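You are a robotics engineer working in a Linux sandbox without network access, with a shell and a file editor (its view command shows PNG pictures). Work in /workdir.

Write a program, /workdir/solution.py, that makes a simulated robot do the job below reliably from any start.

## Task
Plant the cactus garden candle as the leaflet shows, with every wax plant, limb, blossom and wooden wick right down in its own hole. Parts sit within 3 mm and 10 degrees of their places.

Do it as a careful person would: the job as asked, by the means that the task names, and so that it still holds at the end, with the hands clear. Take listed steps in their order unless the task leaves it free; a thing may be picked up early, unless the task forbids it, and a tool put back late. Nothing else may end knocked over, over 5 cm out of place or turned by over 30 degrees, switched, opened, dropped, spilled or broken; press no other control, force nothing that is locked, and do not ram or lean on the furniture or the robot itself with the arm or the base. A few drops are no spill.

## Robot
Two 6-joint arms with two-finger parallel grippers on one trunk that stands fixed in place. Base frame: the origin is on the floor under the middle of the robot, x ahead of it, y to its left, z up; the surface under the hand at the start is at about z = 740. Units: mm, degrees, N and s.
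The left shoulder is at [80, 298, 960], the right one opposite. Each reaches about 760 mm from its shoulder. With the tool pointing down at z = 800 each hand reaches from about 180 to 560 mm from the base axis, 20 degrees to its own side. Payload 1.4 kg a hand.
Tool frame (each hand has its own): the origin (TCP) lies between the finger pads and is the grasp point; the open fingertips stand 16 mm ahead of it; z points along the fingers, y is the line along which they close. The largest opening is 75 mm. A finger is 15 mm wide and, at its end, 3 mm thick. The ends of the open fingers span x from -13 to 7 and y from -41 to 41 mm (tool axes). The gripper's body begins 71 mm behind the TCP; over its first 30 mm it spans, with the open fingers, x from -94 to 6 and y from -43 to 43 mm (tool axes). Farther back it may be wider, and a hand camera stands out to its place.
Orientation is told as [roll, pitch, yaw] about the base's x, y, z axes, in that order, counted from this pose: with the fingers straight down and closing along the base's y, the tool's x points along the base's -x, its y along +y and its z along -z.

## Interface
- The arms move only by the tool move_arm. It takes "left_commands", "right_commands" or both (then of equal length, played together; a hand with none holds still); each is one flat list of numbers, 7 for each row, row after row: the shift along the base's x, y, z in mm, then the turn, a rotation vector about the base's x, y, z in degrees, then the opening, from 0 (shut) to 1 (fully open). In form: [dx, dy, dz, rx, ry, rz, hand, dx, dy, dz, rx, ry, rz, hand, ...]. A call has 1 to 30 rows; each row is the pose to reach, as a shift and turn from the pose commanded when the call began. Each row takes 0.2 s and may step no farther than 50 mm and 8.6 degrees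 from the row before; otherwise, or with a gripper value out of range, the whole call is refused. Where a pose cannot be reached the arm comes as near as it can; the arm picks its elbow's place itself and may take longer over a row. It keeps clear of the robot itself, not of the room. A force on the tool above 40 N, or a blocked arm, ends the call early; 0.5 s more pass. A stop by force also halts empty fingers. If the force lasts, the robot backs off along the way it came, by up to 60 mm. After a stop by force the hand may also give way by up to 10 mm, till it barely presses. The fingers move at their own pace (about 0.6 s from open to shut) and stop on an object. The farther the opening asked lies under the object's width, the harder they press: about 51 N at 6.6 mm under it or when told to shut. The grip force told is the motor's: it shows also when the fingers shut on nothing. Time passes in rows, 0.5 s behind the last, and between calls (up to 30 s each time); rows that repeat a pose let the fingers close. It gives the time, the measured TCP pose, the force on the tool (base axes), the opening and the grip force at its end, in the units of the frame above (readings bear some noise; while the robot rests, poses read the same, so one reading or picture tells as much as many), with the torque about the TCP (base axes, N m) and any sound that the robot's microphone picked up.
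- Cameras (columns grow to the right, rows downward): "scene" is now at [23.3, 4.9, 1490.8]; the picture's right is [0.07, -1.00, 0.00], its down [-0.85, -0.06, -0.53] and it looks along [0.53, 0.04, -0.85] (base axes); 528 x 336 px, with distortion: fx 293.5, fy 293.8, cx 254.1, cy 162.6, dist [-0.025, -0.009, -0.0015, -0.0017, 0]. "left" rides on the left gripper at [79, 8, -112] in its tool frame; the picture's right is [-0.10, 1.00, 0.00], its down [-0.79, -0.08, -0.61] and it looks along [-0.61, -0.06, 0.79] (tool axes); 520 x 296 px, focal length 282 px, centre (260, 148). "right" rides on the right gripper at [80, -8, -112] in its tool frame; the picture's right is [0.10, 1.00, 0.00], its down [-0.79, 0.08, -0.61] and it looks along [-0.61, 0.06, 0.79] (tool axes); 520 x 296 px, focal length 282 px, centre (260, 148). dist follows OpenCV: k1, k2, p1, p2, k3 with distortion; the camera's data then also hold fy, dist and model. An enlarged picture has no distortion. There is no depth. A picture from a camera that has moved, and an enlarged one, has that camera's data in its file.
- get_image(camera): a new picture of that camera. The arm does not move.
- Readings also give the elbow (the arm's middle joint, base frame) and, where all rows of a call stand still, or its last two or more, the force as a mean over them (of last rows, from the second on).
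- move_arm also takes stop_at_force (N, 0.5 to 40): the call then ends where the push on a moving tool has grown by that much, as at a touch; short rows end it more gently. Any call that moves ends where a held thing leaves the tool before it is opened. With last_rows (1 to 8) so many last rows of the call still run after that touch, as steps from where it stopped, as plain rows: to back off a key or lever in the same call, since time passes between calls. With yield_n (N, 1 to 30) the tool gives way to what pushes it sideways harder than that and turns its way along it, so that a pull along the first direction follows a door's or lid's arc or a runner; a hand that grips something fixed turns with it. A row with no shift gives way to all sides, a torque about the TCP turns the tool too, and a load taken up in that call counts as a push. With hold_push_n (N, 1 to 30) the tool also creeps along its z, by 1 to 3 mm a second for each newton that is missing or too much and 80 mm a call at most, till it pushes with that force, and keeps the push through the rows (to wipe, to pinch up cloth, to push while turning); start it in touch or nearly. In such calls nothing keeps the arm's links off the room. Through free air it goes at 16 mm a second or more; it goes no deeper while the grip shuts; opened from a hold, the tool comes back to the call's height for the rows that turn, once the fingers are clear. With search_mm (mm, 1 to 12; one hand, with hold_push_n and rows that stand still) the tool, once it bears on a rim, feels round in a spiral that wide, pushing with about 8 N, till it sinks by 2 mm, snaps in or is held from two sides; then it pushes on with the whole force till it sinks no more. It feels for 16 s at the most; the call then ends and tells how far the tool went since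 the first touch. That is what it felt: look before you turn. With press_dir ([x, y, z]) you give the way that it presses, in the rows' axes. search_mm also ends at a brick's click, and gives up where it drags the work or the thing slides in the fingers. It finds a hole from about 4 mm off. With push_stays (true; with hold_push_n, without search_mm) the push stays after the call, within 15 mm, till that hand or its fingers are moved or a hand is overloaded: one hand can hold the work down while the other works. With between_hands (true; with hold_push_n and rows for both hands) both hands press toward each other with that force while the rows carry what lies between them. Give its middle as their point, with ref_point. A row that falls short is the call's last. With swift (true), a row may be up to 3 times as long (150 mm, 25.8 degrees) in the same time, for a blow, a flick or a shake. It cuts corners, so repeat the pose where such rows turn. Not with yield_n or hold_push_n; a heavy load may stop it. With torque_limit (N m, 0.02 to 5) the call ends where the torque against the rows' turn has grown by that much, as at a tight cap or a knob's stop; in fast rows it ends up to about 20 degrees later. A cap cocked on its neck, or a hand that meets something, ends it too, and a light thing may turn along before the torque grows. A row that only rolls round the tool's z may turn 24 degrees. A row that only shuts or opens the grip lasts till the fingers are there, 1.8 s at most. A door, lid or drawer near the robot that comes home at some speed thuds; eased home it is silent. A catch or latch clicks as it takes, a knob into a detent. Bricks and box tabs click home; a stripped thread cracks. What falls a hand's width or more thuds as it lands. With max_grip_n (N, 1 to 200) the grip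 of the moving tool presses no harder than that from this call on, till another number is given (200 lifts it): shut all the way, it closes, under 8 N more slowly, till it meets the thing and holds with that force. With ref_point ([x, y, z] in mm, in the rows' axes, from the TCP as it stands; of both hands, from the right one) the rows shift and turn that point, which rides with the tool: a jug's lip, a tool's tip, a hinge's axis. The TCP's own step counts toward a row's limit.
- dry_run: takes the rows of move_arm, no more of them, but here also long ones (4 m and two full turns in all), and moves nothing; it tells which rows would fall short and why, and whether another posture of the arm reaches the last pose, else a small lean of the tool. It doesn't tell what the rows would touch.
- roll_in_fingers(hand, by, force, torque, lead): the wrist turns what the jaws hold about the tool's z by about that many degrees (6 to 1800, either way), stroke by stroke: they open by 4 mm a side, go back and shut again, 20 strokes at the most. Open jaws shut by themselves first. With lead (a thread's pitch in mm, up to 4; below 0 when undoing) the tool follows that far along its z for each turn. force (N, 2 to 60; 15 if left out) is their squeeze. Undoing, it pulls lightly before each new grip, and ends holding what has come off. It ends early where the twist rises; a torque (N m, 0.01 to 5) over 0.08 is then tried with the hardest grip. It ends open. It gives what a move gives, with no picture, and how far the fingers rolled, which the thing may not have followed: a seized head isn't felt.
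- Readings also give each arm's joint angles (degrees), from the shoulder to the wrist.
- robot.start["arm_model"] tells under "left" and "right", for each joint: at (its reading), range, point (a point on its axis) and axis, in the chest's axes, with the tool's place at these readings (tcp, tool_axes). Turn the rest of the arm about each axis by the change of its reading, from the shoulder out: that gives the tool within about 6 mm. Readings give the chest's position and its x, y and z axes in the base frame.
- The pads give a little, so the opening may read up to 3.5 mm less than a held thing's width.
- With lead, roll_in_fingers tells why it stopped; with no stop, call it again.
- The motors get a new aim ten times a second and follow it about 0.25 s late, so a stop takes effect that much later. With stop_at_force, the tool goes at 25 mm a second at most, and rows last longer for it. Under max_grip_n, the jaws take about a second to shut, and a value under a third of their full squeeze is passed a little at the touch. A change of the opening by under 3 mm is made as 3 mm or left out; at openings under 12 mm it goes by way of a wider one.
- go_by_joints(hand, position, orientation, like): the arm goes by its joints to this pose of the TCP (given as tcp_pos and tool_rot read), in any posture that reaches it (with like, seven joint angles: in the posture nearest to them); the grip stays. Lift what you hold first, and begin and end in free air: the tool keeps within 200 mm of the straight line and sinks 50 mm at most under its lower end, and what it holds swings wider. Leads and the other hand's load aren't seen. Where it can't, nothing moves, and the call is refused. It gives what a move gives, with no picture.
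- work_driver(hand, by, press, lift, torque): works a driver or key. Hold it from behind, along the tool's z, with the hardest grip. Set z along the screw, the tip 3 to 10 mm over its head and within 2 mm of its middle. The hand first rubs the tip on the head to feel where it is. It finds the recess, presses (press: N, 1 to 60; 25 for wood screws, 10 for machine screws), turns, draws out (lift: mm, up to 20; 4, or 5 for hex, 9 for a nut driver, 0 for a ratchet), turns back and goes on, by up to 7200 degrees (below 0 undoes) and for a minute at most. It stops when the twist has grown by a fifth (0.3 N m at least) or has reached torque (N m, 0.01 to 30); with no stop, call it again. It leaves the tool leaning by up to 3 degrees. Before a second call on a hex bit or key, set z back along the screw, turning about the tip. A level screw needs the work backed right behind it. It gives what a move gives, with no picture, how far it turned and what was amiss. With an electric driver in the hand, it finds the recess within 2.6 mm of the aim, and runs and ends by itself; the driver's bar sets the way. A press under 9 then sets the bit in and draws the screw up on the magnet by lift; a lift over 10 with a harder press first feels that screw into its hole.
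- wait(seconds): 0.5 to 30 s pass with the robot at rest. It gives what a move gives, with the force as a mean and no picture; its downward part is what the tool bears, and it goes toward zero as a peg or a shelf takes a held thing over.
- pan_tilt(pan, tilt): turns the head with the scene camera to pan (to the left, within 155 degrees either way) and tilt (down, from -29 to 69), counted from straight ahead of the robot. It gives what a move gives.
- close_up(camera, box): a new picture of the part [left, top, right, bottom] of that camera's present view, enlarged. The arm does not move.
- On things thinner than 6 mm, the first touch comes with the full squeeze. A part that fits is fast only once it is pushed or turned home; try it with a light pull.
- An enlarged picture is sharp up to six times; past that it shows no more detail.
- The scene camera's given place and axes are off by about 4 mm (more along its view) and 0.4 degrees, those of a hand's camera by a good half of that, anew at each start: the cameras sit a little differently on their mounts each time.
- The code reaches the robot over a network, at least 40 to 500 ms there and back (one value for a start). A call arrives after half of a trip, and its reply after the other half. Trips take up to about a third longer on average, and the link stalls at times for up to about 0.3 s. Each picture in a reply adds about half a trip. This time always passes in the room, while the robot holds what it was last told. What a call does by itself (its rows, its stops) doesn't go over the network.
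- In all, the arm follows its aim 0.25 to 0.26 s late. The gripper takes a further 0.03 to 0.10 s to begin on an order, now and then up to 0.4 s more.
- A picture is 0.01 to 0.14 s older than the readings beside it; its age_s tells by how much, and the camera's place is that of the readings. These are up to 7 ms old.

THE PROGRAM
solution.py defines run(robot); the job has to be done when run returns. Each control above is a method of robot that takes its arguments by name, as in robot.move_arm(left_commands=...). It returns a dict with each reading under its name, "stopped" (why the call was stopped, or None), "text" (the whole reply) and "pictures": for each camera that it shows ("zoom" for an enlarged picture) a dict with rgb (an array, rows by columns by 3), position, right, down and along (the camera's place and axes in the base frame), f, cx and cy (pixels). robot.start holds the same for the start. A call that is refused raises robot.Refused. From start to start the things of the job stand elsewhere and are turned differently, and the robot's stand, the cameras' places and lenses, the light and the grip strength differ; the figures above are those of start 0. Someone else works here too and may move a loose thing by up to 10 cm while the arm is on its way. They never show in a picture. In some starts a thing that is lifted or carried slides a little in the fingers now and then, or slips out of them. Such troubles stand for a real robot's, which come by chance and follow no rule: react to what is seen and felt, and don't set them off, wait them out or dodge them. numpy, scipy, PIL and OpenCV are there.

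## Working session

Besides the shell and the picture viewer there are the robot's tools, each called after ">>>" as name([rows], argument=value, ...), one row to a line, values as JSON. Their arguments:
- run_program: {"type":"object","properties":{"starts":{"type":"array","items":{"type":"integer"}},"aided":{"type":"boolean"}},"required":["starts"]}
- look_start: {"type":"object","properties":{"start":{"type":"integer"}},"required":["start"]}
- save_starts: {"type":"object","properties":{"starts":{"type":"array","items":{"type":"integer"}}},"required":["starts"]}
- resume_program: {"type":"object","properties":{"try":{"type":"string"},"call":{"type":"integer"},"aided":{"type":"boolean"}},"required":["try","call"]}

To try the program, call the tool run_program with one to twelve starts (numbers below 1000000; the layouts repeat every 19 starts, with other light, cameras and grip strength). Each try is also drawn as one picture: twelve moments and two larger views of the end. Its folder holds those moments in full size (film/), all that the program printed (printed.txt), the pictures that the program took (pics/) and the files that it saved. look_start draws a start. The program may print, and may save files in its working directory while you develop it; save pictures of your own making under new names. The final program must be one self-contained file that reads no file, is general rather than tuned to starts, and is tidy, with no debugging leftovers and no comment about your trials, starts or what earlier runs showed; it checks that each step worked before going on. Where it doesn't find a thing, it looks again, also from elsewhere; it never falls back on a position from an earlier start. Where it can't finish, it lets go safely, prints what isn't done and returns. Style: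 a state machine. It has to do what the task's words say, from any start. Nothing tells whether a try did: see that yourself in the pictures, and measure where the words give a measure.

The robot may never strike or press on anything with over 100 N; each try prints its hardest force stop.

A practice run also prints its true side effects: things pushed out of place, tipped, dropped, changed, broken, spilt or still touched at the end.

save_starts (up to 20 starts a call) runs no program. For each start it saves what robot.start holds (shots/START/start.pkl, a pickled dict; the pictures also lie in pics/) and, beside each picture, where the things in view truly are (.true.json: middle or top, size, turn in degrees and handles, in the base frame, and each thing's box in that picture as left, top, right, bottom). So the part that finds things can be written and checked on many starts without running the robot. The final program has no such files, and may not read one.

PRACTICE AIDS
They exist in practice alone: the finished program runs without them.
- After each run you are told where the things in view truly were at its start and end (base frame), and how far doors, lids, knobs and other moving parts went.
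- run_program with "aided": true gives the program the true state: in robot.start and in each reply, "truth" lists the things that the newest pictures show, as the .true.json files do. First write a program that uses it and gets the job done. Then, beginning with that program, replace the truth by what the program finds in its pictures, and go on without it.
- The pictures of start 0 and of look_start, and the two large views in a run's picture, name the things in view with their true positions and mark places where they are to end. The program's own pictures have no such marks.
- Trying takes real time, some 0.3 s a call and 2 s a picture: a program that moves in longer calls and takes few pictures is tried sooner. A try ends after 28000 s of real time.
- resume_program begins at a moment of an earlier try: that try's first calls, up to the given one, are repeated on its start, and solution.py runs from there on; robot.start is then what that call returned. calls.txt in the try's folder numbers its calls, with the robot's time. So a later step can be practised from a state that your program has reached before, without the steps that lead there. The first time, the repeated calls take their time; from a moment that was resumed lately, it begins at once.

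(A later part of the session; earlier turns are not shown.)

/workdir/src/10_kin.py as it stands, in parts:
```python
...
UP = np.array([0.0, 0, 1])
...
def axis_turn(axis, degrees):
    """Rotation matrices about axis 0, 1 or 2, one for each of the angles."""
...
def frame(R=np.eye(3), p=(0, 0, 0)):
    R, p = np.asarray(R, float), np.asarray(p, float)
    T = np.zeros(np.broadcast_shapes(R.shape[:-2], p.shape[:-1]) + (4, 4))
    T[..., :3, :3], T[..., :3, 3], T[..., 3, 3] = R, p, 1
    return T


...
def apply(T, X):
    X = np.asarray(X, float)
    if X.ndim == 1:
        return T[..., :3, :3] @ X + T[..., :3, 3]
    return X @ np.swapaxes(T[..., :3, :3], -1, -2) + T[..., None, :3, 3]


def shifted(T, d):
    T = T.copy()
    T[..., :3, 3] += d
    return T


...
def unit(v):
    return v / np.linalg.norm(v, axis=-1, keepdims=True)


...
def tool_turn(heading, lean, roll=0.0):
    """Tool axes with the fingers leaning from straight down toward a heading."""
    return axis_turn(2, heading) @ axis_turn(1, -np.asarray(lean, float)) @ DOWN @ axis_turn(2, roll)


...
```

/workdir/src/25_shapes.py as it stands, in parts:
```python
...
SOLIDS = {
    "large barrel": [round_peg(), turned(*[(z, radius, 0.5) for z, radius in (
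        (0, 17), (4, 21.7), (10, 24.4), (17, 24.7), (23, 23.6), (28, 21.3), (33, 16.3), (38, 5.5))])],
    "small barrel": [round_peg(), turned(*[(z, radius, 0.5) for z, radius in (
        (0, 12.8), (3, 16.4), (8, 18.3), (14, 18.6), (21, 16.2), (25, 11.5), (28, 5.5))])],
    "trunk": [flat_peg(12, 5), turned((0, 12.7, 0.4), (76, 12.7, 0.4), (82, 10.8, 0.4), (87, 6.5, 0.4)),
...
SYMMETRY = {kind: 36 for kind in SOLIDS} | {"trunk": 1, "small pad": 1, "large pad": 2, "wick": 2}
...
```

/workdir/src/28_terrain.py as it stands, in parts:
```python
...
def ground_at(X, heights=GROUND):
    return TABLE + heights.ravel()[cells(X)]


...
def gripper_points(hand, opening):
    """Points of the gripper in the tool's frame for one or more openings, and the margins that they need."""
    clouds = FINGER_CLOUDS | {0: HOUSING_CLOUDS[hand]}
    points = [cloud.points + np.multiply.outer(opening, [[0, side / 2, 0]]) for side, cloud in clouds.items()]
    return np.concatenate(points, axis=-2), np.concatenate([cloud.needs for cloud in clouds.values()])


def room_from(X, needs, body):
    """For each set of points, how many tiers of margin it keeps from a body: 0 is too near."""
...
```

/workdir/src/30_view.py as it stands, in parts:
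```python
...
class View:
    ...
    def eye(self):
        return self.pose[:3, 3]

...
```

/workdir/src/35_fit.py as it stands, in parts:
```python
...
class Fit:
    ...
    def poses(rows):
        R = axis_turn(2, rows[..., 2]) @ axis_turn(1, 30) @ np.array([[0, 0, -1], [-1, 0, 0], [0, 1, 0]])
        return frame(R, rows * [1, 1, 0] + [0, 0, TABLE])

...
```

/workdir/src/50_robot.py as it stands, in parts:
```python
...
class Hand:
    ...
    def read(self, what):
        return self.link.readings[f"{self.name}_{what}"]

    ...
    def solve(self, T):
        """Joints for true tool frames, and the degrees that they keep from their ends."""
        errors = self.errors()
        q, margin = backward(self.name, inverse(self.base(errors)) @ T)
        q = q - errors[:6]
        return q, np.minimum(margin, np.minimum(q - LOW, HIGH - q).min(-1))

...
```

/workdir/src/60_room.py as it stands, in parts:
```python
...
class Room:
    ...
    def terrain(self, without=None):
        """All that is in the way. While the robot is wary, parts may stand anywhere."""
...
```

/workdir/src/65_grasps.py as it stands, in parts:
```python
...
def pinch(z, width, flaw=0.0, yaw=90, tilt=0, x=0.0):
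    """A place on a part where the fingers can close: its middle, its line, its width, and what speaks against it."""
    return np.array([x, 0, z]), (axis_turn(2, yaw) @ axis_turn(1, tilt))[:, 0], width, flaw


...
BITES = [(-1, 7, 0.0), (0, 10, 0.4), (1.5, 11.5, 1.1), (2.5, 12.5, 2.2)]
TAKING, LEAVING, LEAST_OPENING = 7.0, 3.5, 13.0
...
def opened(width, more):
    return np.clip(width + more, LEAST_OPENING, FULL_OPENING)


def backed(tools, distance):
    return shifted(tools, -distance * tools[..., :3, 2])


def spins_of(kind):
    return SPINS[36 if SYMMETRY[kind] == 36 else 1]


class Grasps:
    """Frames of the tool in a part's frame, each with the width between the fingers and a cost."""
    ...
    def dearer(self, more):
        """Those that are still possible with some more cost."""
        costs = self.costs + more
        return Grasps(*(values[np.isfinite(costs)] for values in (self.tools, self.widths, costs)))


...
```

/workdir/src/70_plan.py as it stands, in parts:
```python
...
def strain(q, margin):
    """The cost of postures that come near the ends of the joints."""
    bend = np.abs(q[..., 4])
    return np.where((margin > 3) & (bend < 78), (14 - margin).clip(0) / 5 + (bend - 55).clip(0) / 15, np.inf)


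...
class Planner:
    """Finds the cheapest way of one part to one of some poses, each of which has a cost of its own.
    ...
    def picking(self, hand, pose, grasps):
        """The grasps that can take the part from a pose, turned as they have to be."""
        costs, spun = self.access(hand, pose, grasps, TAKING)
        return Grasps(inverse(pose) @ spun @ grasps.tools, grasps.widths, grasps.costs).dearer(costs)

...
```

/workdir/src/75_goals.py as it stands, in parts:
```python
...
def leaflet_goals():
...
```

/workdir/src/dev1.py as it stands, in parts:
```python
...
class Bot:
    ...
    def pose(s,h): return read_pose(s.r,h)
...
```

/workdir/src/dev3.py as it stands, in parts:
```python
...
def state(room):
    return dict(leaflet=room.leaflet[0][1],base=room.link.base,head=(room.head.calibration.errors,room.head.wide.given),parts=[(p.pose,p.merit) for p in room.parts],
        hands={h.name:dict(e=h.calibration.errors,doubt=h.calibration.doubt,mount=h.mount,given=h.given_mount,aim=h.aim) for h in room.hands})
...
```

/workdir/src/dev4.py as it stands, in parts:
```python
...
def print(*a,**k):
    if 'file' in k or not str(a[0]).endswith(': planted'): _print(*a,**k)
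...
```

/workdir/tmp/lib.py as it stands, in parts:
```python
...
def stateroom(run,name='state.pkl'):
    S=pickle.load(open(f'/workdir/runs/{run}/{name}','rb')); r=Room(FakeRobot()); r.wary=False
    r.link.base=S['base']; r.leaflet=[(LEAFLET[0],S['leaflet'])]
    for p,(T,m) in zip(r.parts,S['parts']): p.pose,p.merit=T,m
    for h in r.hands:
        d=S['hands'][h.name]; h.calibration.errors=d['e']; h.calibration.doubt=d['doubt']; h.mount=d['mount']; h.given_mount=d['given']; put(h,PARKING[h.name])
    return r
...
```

View /workdir/tmp/o.png

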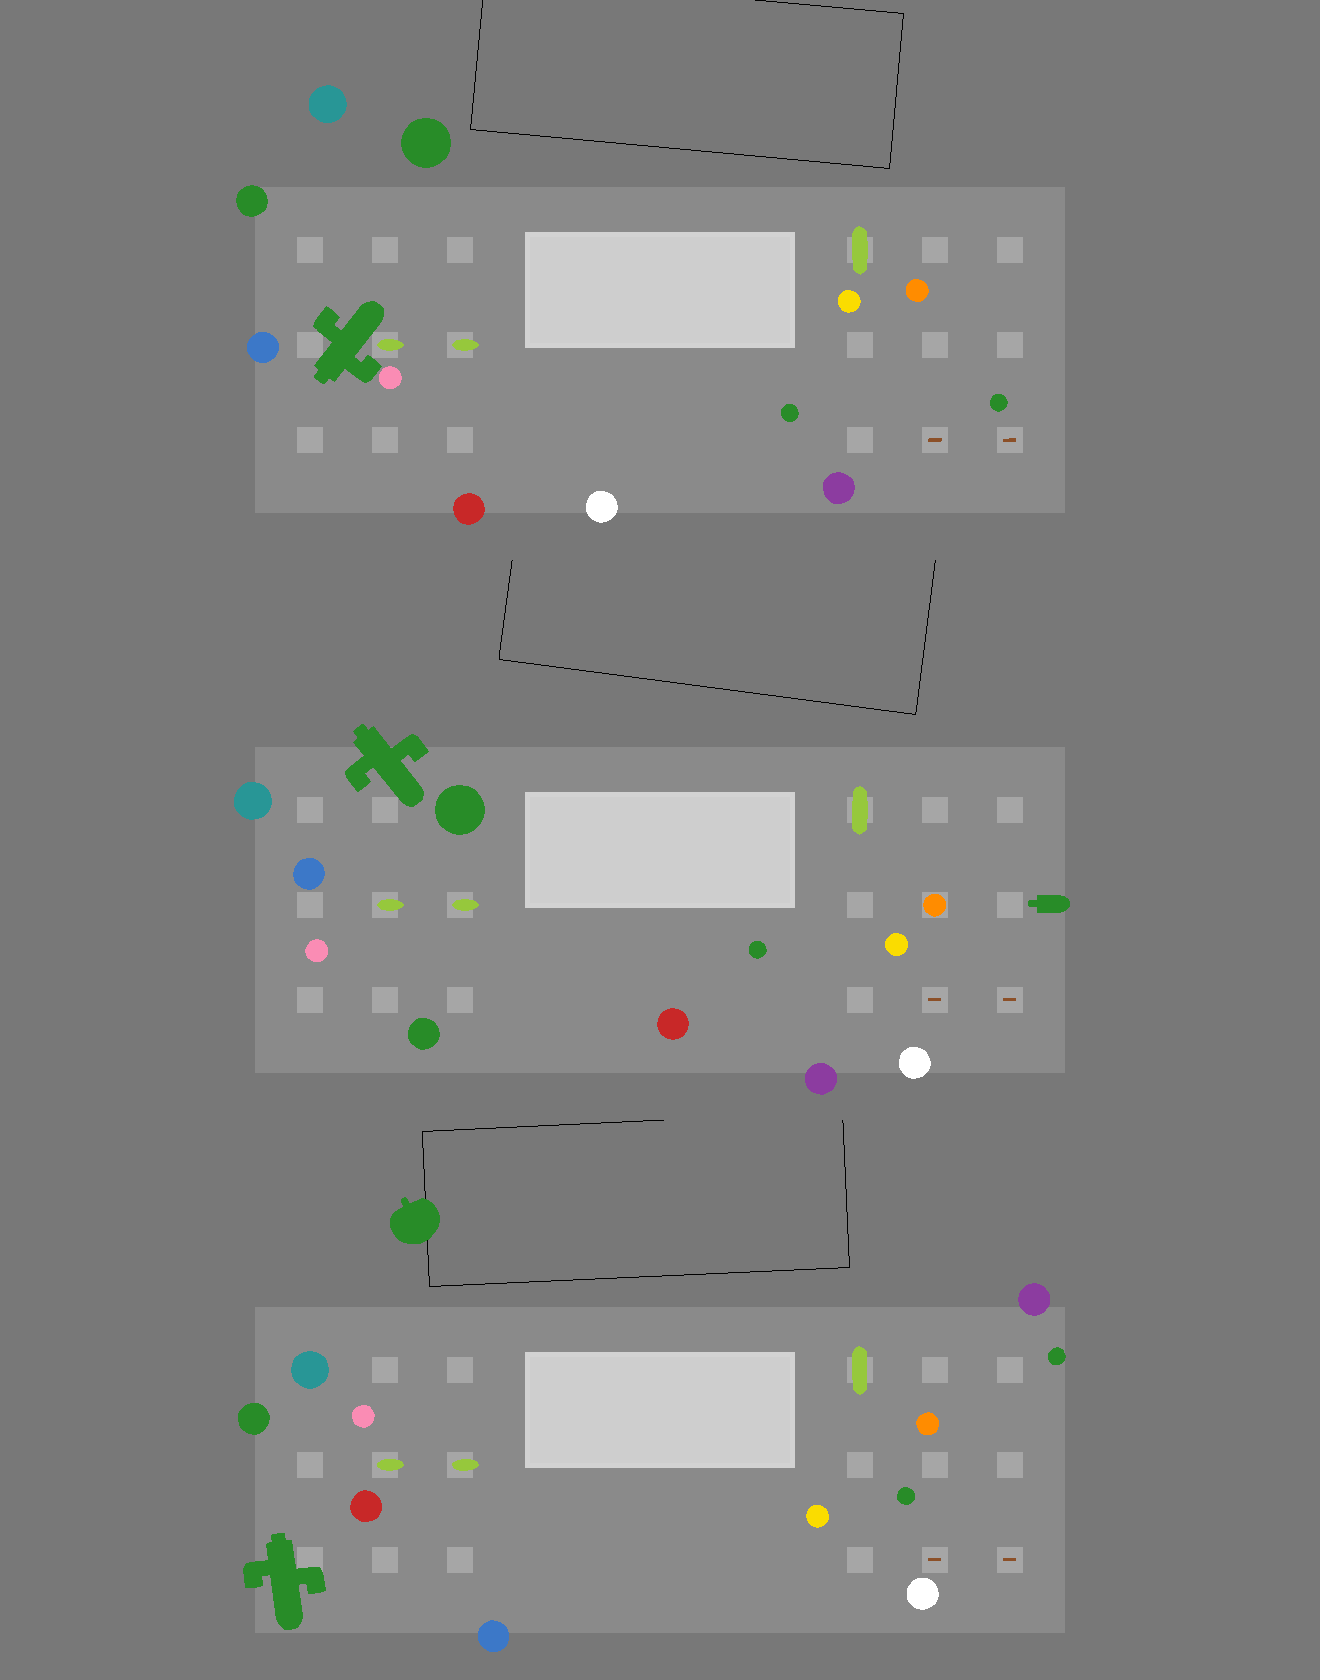

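```bash
cd /workdir && export OMP_NUM_THREADS=1 && cat > tmp/q3.py <<'EOF'
exec(open('tmp/lib.py').read())
def runof(k): return sorted(glob.glob(f'runs/02[234]_start{k}/state.pkl'))[-1].split('/')[1]
for k,name in ((3,'green trunk'),(3,'teal small barrel'),(3,'green large barrel'),(10,'green trunk'),(15,'green large barrel')):
    room=stateroom(runof(k)); goals=leaflet_goals()
    for g in goals:
        p=next(p for p in room.parts if str(p)==g.name and all(x.part is not p for x in goals))
        if g.name==name: break
        p.pose=g.place; g.part=p
    P=Planner(room,p,g.poses(p.kind),0); print(k,name,p.pose[:3,3],p.pose[:3,2],len(P.grasps))
    for h in room.hands:
        tools=p.pose@P.spins@P.grasps.tools[:,None]; q,m=h.solve(tools); ok=np.isfinite(strain(q,m)); g_,s_=np.nonzero(ok)
        pts,needs=gripper_points(h.name,opened(P.grasps.widths[g_],TAKING)); t=P.terrain.room(apply(tools[g_,s_],pts),needs) if len(g_) else np.zeros(0)
        held=P.picking(h,p.pose,P.grasps)
        print('  ',h.name,'best margin %.1f'%m.max(),'reach',ok.sum(),'clear',(t>0).sum(),'picks',len(held),np.sort(held.costs)[:5])
EOF
python3 tmp/q3.py
```

```text
3 green trunk [-83.21 335.38 765.07] [ 0.78 -0.62 -0.06] 4242
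   left best margin 74.3 reach 288 clear 0 picks 0 []
   right best margin -30.8 reach 0 clear 0 picks 0 []
3 teal small barrel [184.71 338.35 746.75] [ 0.09 -0.52  0.85] 961
   left best margin 28.7 reach 464 clear 0 picks 0 []
   right best margin -360.1 reach 0 clear 0 picks 0 []
3 green large barrel [147.48 233.75 778.06] [-0.01  0.01 -1.  ] 480
   left best margin 40.9 reach 605 clear 7 picks 3 [4.93 6.57 6.92]
   right best margin -187.1 reach 0 clear 0 picks 0 []
10 green trunk [115.63 296.17 761.77] [-0.78 -0.62 -0.  ] 4242
   left best margin 62.3 reach 888 clear 1 picks 0 []
   right best margin -50.2 reach 0 clear 0 picks 0 []
15 green large barrel [203.2  252.34 763.08] [-0.89 -0.46  0.07] 480
   left best margin 43.2 reach 1125 clear 0 picks 0 []
   right best margin -74.9 reach 0 clear 0 picks 0 []
```

```bash
cd /workdir && export OMP_NUM_THREADS=1 && cat > tmp/q4.py <<'EOF'
exec(open('tmp/lib.py').read())
def runof(k): return sorted(glob.glob(f'runs/02[234]_start{k}/state.pkl'))[-1].split('/')[1]
def lean(T): return np.degrees(np.arccos(-T[2,2]))
def dense(kind,pinches,bites):
    found=[];tags=[]
    for n,(middle,line,width,flaw) in enumerate(pinches):
        for y in (line,) if SYMMETRY[kind]==36 else (line,-line):
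            z=unit(y*y[2]-UP); turns=np.column_stack([np.cross(y,z),y,z])@axis_turn(1,np.arange(0,360,7.5))
            found+=[(frame(R,middle-R@[x,0,depth]),width,n+0.1*b) for R in turns for b,(x,depth,risk) in enumerate(bites)]
    G=Grasps(*zip(*found)); clear=np.ones(len(G),bool); body=[(s,np.eye(4)) for s in SOLIDS[kind]]
    for more,distance in ((3,0),(5,8),(5,16),(5,26)):
        points,_=gripper_points('left',G.widths+more); clear&=room_from(apply(backed(G.tools,distance),points),0,body)>0
    return G.dearer(np.where(clear,0,np.inf))
PP={'trunk':[pinch(z,25.4,0,yaw) for z in (3,7,12,28,42,51,56,63,67,71,76) for yaw in range(0,180,15)]+[pinch(z, 53.2, 0.8, 0, x=x) for x, z in ((-14, 21), (14, 49))]
   +[pinch(z, 17, 2, yaw, x=x) for x, z in ((-32, 34),(-32,38), (32, 46),(32,50)) for yaw in range(0, 180, 15)]+[pinch(z,23,2,0,89,x) for x,z in ((-32,29.5),(32,41.5))]+[pinch(-4.5,12,2,0),pinch(-4.5,5,2,90)],
 'small barrel':[pinch(11.5,37.2,0,tilt=t) for t in range(-60,61,10)],'large barrel':[pinch(15.5,49.5,0,tilt=t) for t in range(-60,61,10)]}
for k,name in ((3,'green trunk'),(3,'teal small barrel'),(10,'green trunk'),(15,'green large barrel')):
    room=stateroom(runof(k)); goals=leaflet_goals()
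    for g in goals:
        p=next(p for p in room.parts if str(p)==g.name and all(x.part is not p for x in goals))
        if g.name==name: break
        p.pose=g.place; g.part=p
    G=dense(p.kind,PP[p.kind],BITES); h=room.hands[0]; terrain=room.terrain(p)
    tools=p.pose@spins_of(p.kind)@G.tools[:,None]; q,m=h.solve(tools); ok=np.isfinite(strain(q,m)); g_,s_=np.nonzero(ok); print(k,name,len(G),ok.sum())
    for more,give,less in ((7,0,0),(4,0,0),(7,1.5,0),(4,1.5,2),(4,3,2)):
        pts,needs=gripper_points(h.name,opened(G.widths[g_],more)); t=terrain.room(apply(shifted(tools[g_,s_],give*UP),pts),(needs-less).clip(0))
        c=G.costs[g_[t>0]]; print('  ',more,give,less,(t>0).sum(),dict(list(zip(*np.unique(c.round(1),return_counts=True)))[:14]).keys().__repr__().replace('np.float64',''))
EOF
python3 tmp/q4.py
```

```text
Traceback (most recent call last):
  File "/workdir/tmp/q4.py", line 23, in <module>
    G=dense(p.kind,PP[p.kind],BITES); h=room.hands[0]; terrain=room.terrain(p)
  File "/workdir/tmp/q4.py", line 12, in dense
    points,_=gripper_points('left',G.widths+more); clear&=room_from(apply(backed(G.tools,distance),points),0,body)>0
                                                          ~~~~~~~~~^^^^^^^^^^^^^^^^^^^^^^^^^^^^^^^^^^^^^^^^^^^^^^^
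  File "/workdir/src/28_terrain.py", line 106, in room_from
    least[near] = np.minimum(least[near], (gaps(X[near], solid, pose) / margins[near]).min(1))
                                           ~~~~^^^^^^^^^^^^^^^^^^^^^^
  File "/workdir/src/28_terrain.py", line 46, in gaps
    return (planes[:, :3] @ X.reshape(-1, 3).T.astype(np.float32) + planes[:, 3:]).max(0).reshape(X.shape[:-1])
            ~~~~~~~~~~~~~~^~~~~~~~~~~~~~~~~~~~~~~~~~~~~~~~~~~~~~~
numpy._core._exceptions._ArrayMemoryError: Unable to allocate 4.50 GiB for an array with shape (62, 19494472) and data type float32
```

```bash
cd /workdir && export OMP_NUM_THREADS=1 && python3 - <<'EOF'
s=open('tmp/q4.py').read()
a=s.index("    G=Grasps(*zip(*found)); clear"); b=s.index("PP={")
s=s[:a]+'''    return Grasps(*zip(*found))
def selfclear(kind,T,w):
    clear=np.ones(len(T),bool); body=[(s,np.eye(4)) for s in SOLIDS[kind]]
    for more,distance in ((3,0),(5,8),(5,16),(5,26)):
        for r in np.array_split(np.flatnonzero(clear),len(T)//500+1):
            if len(r): points,_=gripper_points('left',w[r]+more); clear[r]&=room_from(apply(backed(T[r],distance),points),0,body)>0
    return clear
'''+s[b:]
s=s.replace("print(k,name,len(G),ok.sum())","c=selfclear(p.kind,G.tools[g_],G.widths[g_]); g_,s_=g_[c],s_[c]; print(k,name,len(G),ok.sum(),len(g_))")
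s=s.replace("c=G.costs[g_[t>0]]; print('  ',more,give,less,(t>0).sum(),dict(list(zip(*np.unique(c.round(1),return_counts=True)))[:14]).keys().__repr__().replace('np.float64',''))",
"c=np.unique(G.costs[g_[t>0]].round(1)); D=[PP[p.kind][int(x)] for x in c]; print('  ',more,give,less,(t>0).sum(),' '.join('x%dz%d,yaw%.0f,t%.0f,b%d'%(d[0][0],d[0][2],np.degrees(np.arctan2(d[1][1],d[1][0])),np.degrees(np.arcsin(-d[1][2])),round(x*10)%10) for d,x in list(zip(D,c))[:12]))")
open('tmp/q4.py','w').write(s)
EOF
python3 tmp/q4.py; free -g
```

```text
3 green trunk 71424 7539 2285
   7 0 0 86 x0z3,yaw0,t-0,b1 x0z3,yaw0,t-0,b2 x0z3,yaw0,t-0,b3 x0z3,yaw15,t-0,b1 x0z3,yaw15,t-0,b2 x0z3,yaw15,t-0,b3 x0z3,yaw30,t-0,b3 x0z7,yaw15,t-0,b1 x0z7,yaw15,t-0,b2 x0z7,yaw15,t-0,b3 x0z7,yaw30,t-0,b3 x0z71,yaw150,t-0,b3
   4 0 0 109 x0z3,yaw0,t-0,b1 x0z3,yaw0,t-0,b2 x0z3,yaw0,t-0,b3 x0z3,yaw15,t-0,b1 x0z3,yaw15,t-0,b2 x0z3,yaw15,t-0,b3 x0z3,yaw30,t-0,b2 x0z3,yaw30,t-0,b3 x0z3,yaw165,t-0,b2 x0z3,yaw165,t-0,b3 x0z7,yaw0,t-0,b3 x0z7,yaw15,t-0,b2
   7 1.5 0 120 x0z3,yaw0,t-0,b1 x0z3,yaw0,t-0,b2 x0z3,yaw0,t-0,b3 x0z3,yaw15,t-0,b1 x0z3,yaw15,t-0,b2 x0z3,yaw15,t-0,b3 x0z3,yaw30,t-0,b2 x0z3,yaw30,t-0,b3 x0z3,yaw165,t-0,b3 x0z7,yaw0,t-0,b3 x0z7,yaw15,t-0,b1 x0z7,yaw15,t-0,b2
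   4 1.5 2 160 x0z3,yaw0,t-0,b1 x0z3,yaw0,t-0,b2 x0z3,yaw0,t-0,b3 x0z3,yaw15,t-0,b0 x0z3,yaw15,t-0,b1 x0z3,yaw15,t-0,b2 x0z3,yaw15,t-0,b3 x0z3,yaw30,t-0,b1 x0z3,yaw30,t-0,b2 x0z3,yaw30,t-0,b3 x0z3,yaw45,t-0,b3 x0z3,yaw165,t-0,b2
   4 3 2 216 x0z3,yaw0,t-0,b1 x0z3,yaw0,t-0,b2 x0z3,yaw0,t-0,b3 x0z3,yaw15,t-0,b0 x0z3,yaw15,t-0,b1 x0z3,yaw15,t-0,b2 x0z3,yaw15,t-0,b3 x0z3,yaw30,t-0,b1 x0z3,yaw30,t-0,b2 x0z3,yaw30,t-0,b3 x0z3,yaw45,t-0,b1 x0z3,yaw45,t-0,b2
3 teal small barrel 2496 1557 1557
   7 0 0 0 
   4 0 0 0 
   7 1.5 0 0 
   4 1.5 2 0 
   4 3 2 0 
10 green trunk 71424 8890 4652
   7 0 0 38 x0z51,yaw15,t-0,b2 x0z51,yaw15,t-0,b3 x0z56,yaw0,t-0,b2 x0z56,yaw0,t-0,b3 x14z49,yaw0,t-0,b1 x14z49,yaw0,t-0,b2 x14z49,yaw0,t-0,b3 x-32z34,yaw45,t-0,b3 x-32z34,yaw60,t-0,b3 x-32z38,yaw30,t-0,b2 x-32z38,yaw30,t-0,b3 x-32z38,yaw45,t-0,b1
   4 0 0 42 x0z3,yaw60,t-0,b3 x0z51,yaw15,t-0,b2 x0z51,yaw15,t-0,b3 x0z56,yaw0,t-0,b2 x0z56,yaw0,t-0,b3 x14z49,yaw0,t-0,b2 x14z49,yaw0,t-0,b3 x-32z34,yaw45,t-0,b3 x-32z34,yaw60,t-0,b3 x-32z38,yaw30,t-0,b2 x-32z38,yaw30,t-0,b3 x-32z38,yaw45,t-0,b1
   7 1.5 0 58 x0z3,yaw60,t-0,b3 x0z51,yaw15,t-0,b1 x0z51,yaw15,t-0,b2 x0z51,yaw15,t-0,b3 x0z56,yaw0,t-0,b1 x0z56,yaw0,t-0,b2 x0z56,yaw0,t-0,b3 x0z56,yaw15,t-0,b3 x14z49,yaw0,t-0,b1 x14z49,yaw0,t-0,b2 x14z49,yaw0,t-0,b3 x-32z34,yaw45,t-0,b3
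   4 1.5 2 90 x0z3,yaw60,t-0,b3 x0z51,yaw15,t-0,b1 x0z51,yaw15,t-0,b2 x0z51,yaw15,t-0,b3 x0z51,yaw30,t-0,b3 x0z56,yaw0,t-0,b1 x0z56,yaw0,t-0,b2 x0z56,yaw0,t-0,b3 x0z56,yaw15,t-0,b2 x0z56,yaw15,t-0,b3 x14z49,yaw0,t-0,b2 x14z49,yaw0,t-0,b3
   4 3 2 102 x0z3,yaw60,t-0,b3 x0z51,yaw0,t-0,b3 x0z51,yaw15,t-0,b1 x0z51,yaw15,t-0,b2 x0z51,yaw15,t-0,b3 x0z51,yaw30,t-0,b3 x0z56,yaw0,t-0,b1 x0z56,yaw0,t-0,b2 x0z56,yaw0,t-0,b3 x0z56,yaw15,t-0,b0 x0z56,yaw15,t-0,b2 x0z56,yaw15,t-0,b3
15 green large barrel 2496 5293 5293
   7 0 0 4 x0z15,yaw90,t-40,b3 x0z15,yaw90,t50,b2 x0z15,yaw90,t50,b3
   4 0 0 11 x0z15,yaw90,t-40,b2 x0z15,yaw90,t-40,b3 x0z15,yaw90,t-20,b3 x0z15,yaw90,t40,b3 x0z15,yaw90,t50,b1 x0z15,yaw90,t50,b2 x0z15,yaw90,t50,b3
   7 1.5 0 17 x0z15,yaw90,t-40,b1 x0z15,yaw90,t-40,b2 x0z15,yaw90,t-40,b3 x0z15,yaw90,t-30,b3 x0z15,yaw90,t-20,b3 x0z15,yaw90,t40,b3 x0z15,yaw90,t50,b1 x0z15,yaw90,t50,b2 x0z15,yaw90,t50,b3
   4 1.5 2 39 x0z15,yaw90,t-40,b1 x0z15,yaw90,t-40,b2 x0z15,yaw90,t-40,b3 x0z15,yaw90,t-30,b1 x0z15,yaw90,t-30,b2 x0z15,yaw90,t-30,b3 x0z15,yaw90,t-20,b2 x0z15,yaw90,t-20,b3 x0z15,yaw90,t-10,b3 x0z15,yaw90,t20,b2 x0z15,yaw90,t30,b3 x0z15,yaw90,t40,b2
   4 3 2 84 x0z15,yaw90,t-40,b0 x0z15,yaw90,t-40,b1 x0z15,yaw90,t-40,b2 x0z15,yaw90,t-40,b3 x0z15,yaw90,t-30,b1 x0z15,yaw90,t-30,b2 x0z15,yaw90,t-30,b3 x0z15,yaw90,t-20,b1 x0z15,yaw90,t-20,b2 x0z15,yaw90,t-20,b3 x0z15,yaw90,t-10,b2 x0z15,yaw90,t-10,b3
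               total        used        free      shared  buff/cache   available
Mem:               3           0           3           0           0           3
Swap:              0           0           0
```

```bash
cd /workdir && export OMP_NUM_THREADS=1 && cat > tmp/q5.py <<'EOF'
exec(open('tmp/lib.py').read())
def runof(k): return sorted(glob.glob(f'runs/02[234]_start{k}/state.pkl'))[-1].split('/')[1]
room=stateroom(runof(3)); p=room.parts[3]; h=room.hands[0]; c=apply(p.pose,11.5*UP); print(c,h.calibration.errors)
H,L,R=(g.ravel() for g in np.meshgrid(np.arange(-40,41,4),np.arange(40,86,2),np.arange(-120,121,5)))
T0=tool_turn(H,L,R)
for name,X,bite,op in (('pinch b2',c,(1.5,0,11.5),42),('pinch b3',c,(2.5,0,12.5),42),('top',c+[0,0,15],(0,0,16),0),('beyond top',c+[8,0,14],(0,0,16),0),('far side',c+[16,0,8],(0,0,16),0),('far left',c+[14,14,0],(0,0,16),0)):
    T=frame(T0,X-T0@np.array(bite)); q,m=h.solve(T); pts,needs=gripper_points('left',np.float64(op)); P=apply(T,pts)
    low=(P[...,2]-ground_at(P)).min(1); cam=(P[...,2]-ground_at(P))[:,needs>2].min(1); tilt=np.degrees(np.arcsin(np.abs(T[:,2,1])))
    print(name)
    for mm in (0,1,3,8):
        ok=(m>mm)&(cam>2)
        if ok.any():
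            k=np.flatnonzero(ok)[np.argsort(-np.minimum(low[ok],1)+0.01*tilt[ok])[0]]; print('   margin>',mm,'low %.1f cam %.1f tilt %.0f'%(low[k],cam[k],tilt[k]),H[k],L[k],R[k],q[k].round(0))
EOF
python3 tmp/q5.py
```

```text
[185.71 332.33 756.49] [-0.06  0.78  0.57 -1.4  -0.73  2.05  2.89 -4.16  1.4   0.08 -1.05 -0.01 -0.69  0.1  -0.21  0.12  0.22 -0.06]
pinch b2
   margin> 0 low -1.7 cam 4.7 tilt 35 -16 64 40 [  2.  93.  21.   4. -16.  46.]
   margin> 1 low -1.7 cam 4.7 tilt 35 -16 64 40 [  2.  93.  21.   4. -16.  46.]
   margin> 3 low -1.7 cam 4.7 tilt 35 -12 64 40 [  1.  92.  24.   2. -11.  44.]
   margin> 8 low -3.0 cam 4.7 tilt 40 -8 66 45 [-0. 89. 32. -6. -7. 46.]
pinch b3
   margin> 0 low -0.6 cam 5.9 tilt 35 -16 64 40 [  2.  92.  24.   3. -16.  46.]
   margin> 1 low -0.6 cam 5.9 tilt 35 -16 64 40 [  2.  92.  24.   3. -16.  46.]
   margin> 3 low -0.6 cam 5.9 tilt 35 -12 64 40 [  1.  91.  26.   1. -11.  44.]
   margin> 8 low -1.9 cam 3.1 tilt 40 -20 66 45 [  3.  90.  30.  -3. -20.  53.]
top
   margin> 0 low 2.4 cam 2.4 tilt 18 -20 66 20 [  5.  92.  20.   5. -22.  29.]
   margin> 1 low 2.4 cam 2.4 tilt 18 -20 66 20 [  5.  92.  20.   5. -22.  29.]
   margin> 3 low 5.0 cam 5.0 tilt 23 -20 66 25 [  4.  90.  25.   2. -22.  33.]
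   margin> 8 low 5.0 cam 5.0 tilt 23 -16 66 25 [  3.  87.  31.  -1. -17.  31.]
beyond top
   margin> 0 low 2.1 cam 2.1 tilt 28 -20 68 30 [  4.  94.  18.   3. -22.  38.]
   margin> 1 low 2.1 cam 2.1 tilt 28 -16 68 30 [  3.  91.  26.  -2. -17.  35.]
   margin> 3 low 2.1 cam 2.1 tilt 28 -16 68 30 [  3.  91.  26.  -2. -17.  35.]
   margin> 8 low 5.8 cam 5.8 tilt 32 -12 68 35 [  2.  88.  31.  -6. -12.  38.]
far side
   margin> 0 low 8.8 cam 8.8 tilt 41 -8 68 45 [ 0. 96. 17. -0. -7. 46.]
   margin> 1 low 4.1 cam 4.1 tilt 42 -16 70 45 [  2.  94.  23.  -5. -17.  49.]
   margin> 3 low 4.1 cam 4.1 tilt 42 -16 70 45 [  2.  94.  23.  -5. -17.  49.]
   margin> 8 low 4.7 cam 4.7 tilt 47 -8 72 50 [ -0.  92.  31. -14.  -7.  50.]
far left
   margin> 0 low 6.0 cam 6.0 tilt 45 -4 68 50 [ 0. 96. 20. -3. -3. 50.]
   margin> 1 low 6.0 cam 6.0 tilt 45 -4 68 50 [ 0. 96. 20. -3. -3. 50.]
   margin> 3 low 4.2 cam 4.2 tilt 49 -8 68 55 [ 1. 94. 25. -6. -8. 56.]
   margin> 8 low 2.5 cam 2.5 tilt 51 -8 72 55 [  1.  92.  33. -16.  -8.  56.]
```

```bash
cd /workdir && grep -h -A3 '!!' runs/02[789]*/trace.txt runs/030*/trace.txt | cut -c1-220 | head -30; grep -h 'closed' runs/02[789]*/trace.txt runs/030*/trace.txt | awk '{printf "%s/%s ", $3,$4}'; echo; cat runs/030_start9/printed.txt | head
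```

```text
   !! t: 482.0 | left_tcp_pos: [203.2, 365.8, 1044.9] | left_tool_rot: [-0.3, -35.0, 25.3] | left_wrist_force: [0.5, -1.0, 0.4] | left_torque: [0.01, -0.04, 0.03] | left_finger_gap: 74.4 | left_gripper_force: 0.0 | left_
   TROUBLE the right arm did not get through: stopped in row 12 (right hand): the held thing left the tool; the commanded pose is now the measured one
recover @362 t482 cpu73 
take_stock @363 t484 cpu73 
45.6/13.9 45.6/14.1 24.4/13.5 14.0/14.4 13.2/14.2 47.2/14.2 11.2/19.9 45.8/15.3 24.5/14.6 25.1/15.3 46.9/11.7 11.2/22.1 11.2/22.2 11.0/25.8 11.0/22.0 11.0/18.4 34.4/16.3 27.7/16.2 27.4/17.0 27.9/16.6 27.6/16.3 27.4/16.3 27.7/16.6 27.9/16.7 27.9/16.0 27.9/16.7 16.1/17.3 16.0/16.0 8.9/35.0 22.0/16.3 21.9/16.4 20.7/16.5 20.5/16.1 20.7/16.5 
white pale rosette insert it has not gone into its hole @ 1323
white pale rosette insert it has not gone into its hole @ 1355
orange blossom insert the right arm does not reach there @ 1768
orange blossom insert it has not gone into its hole @ 1795
planted 18 missing [] real 1823 cpu 43
```

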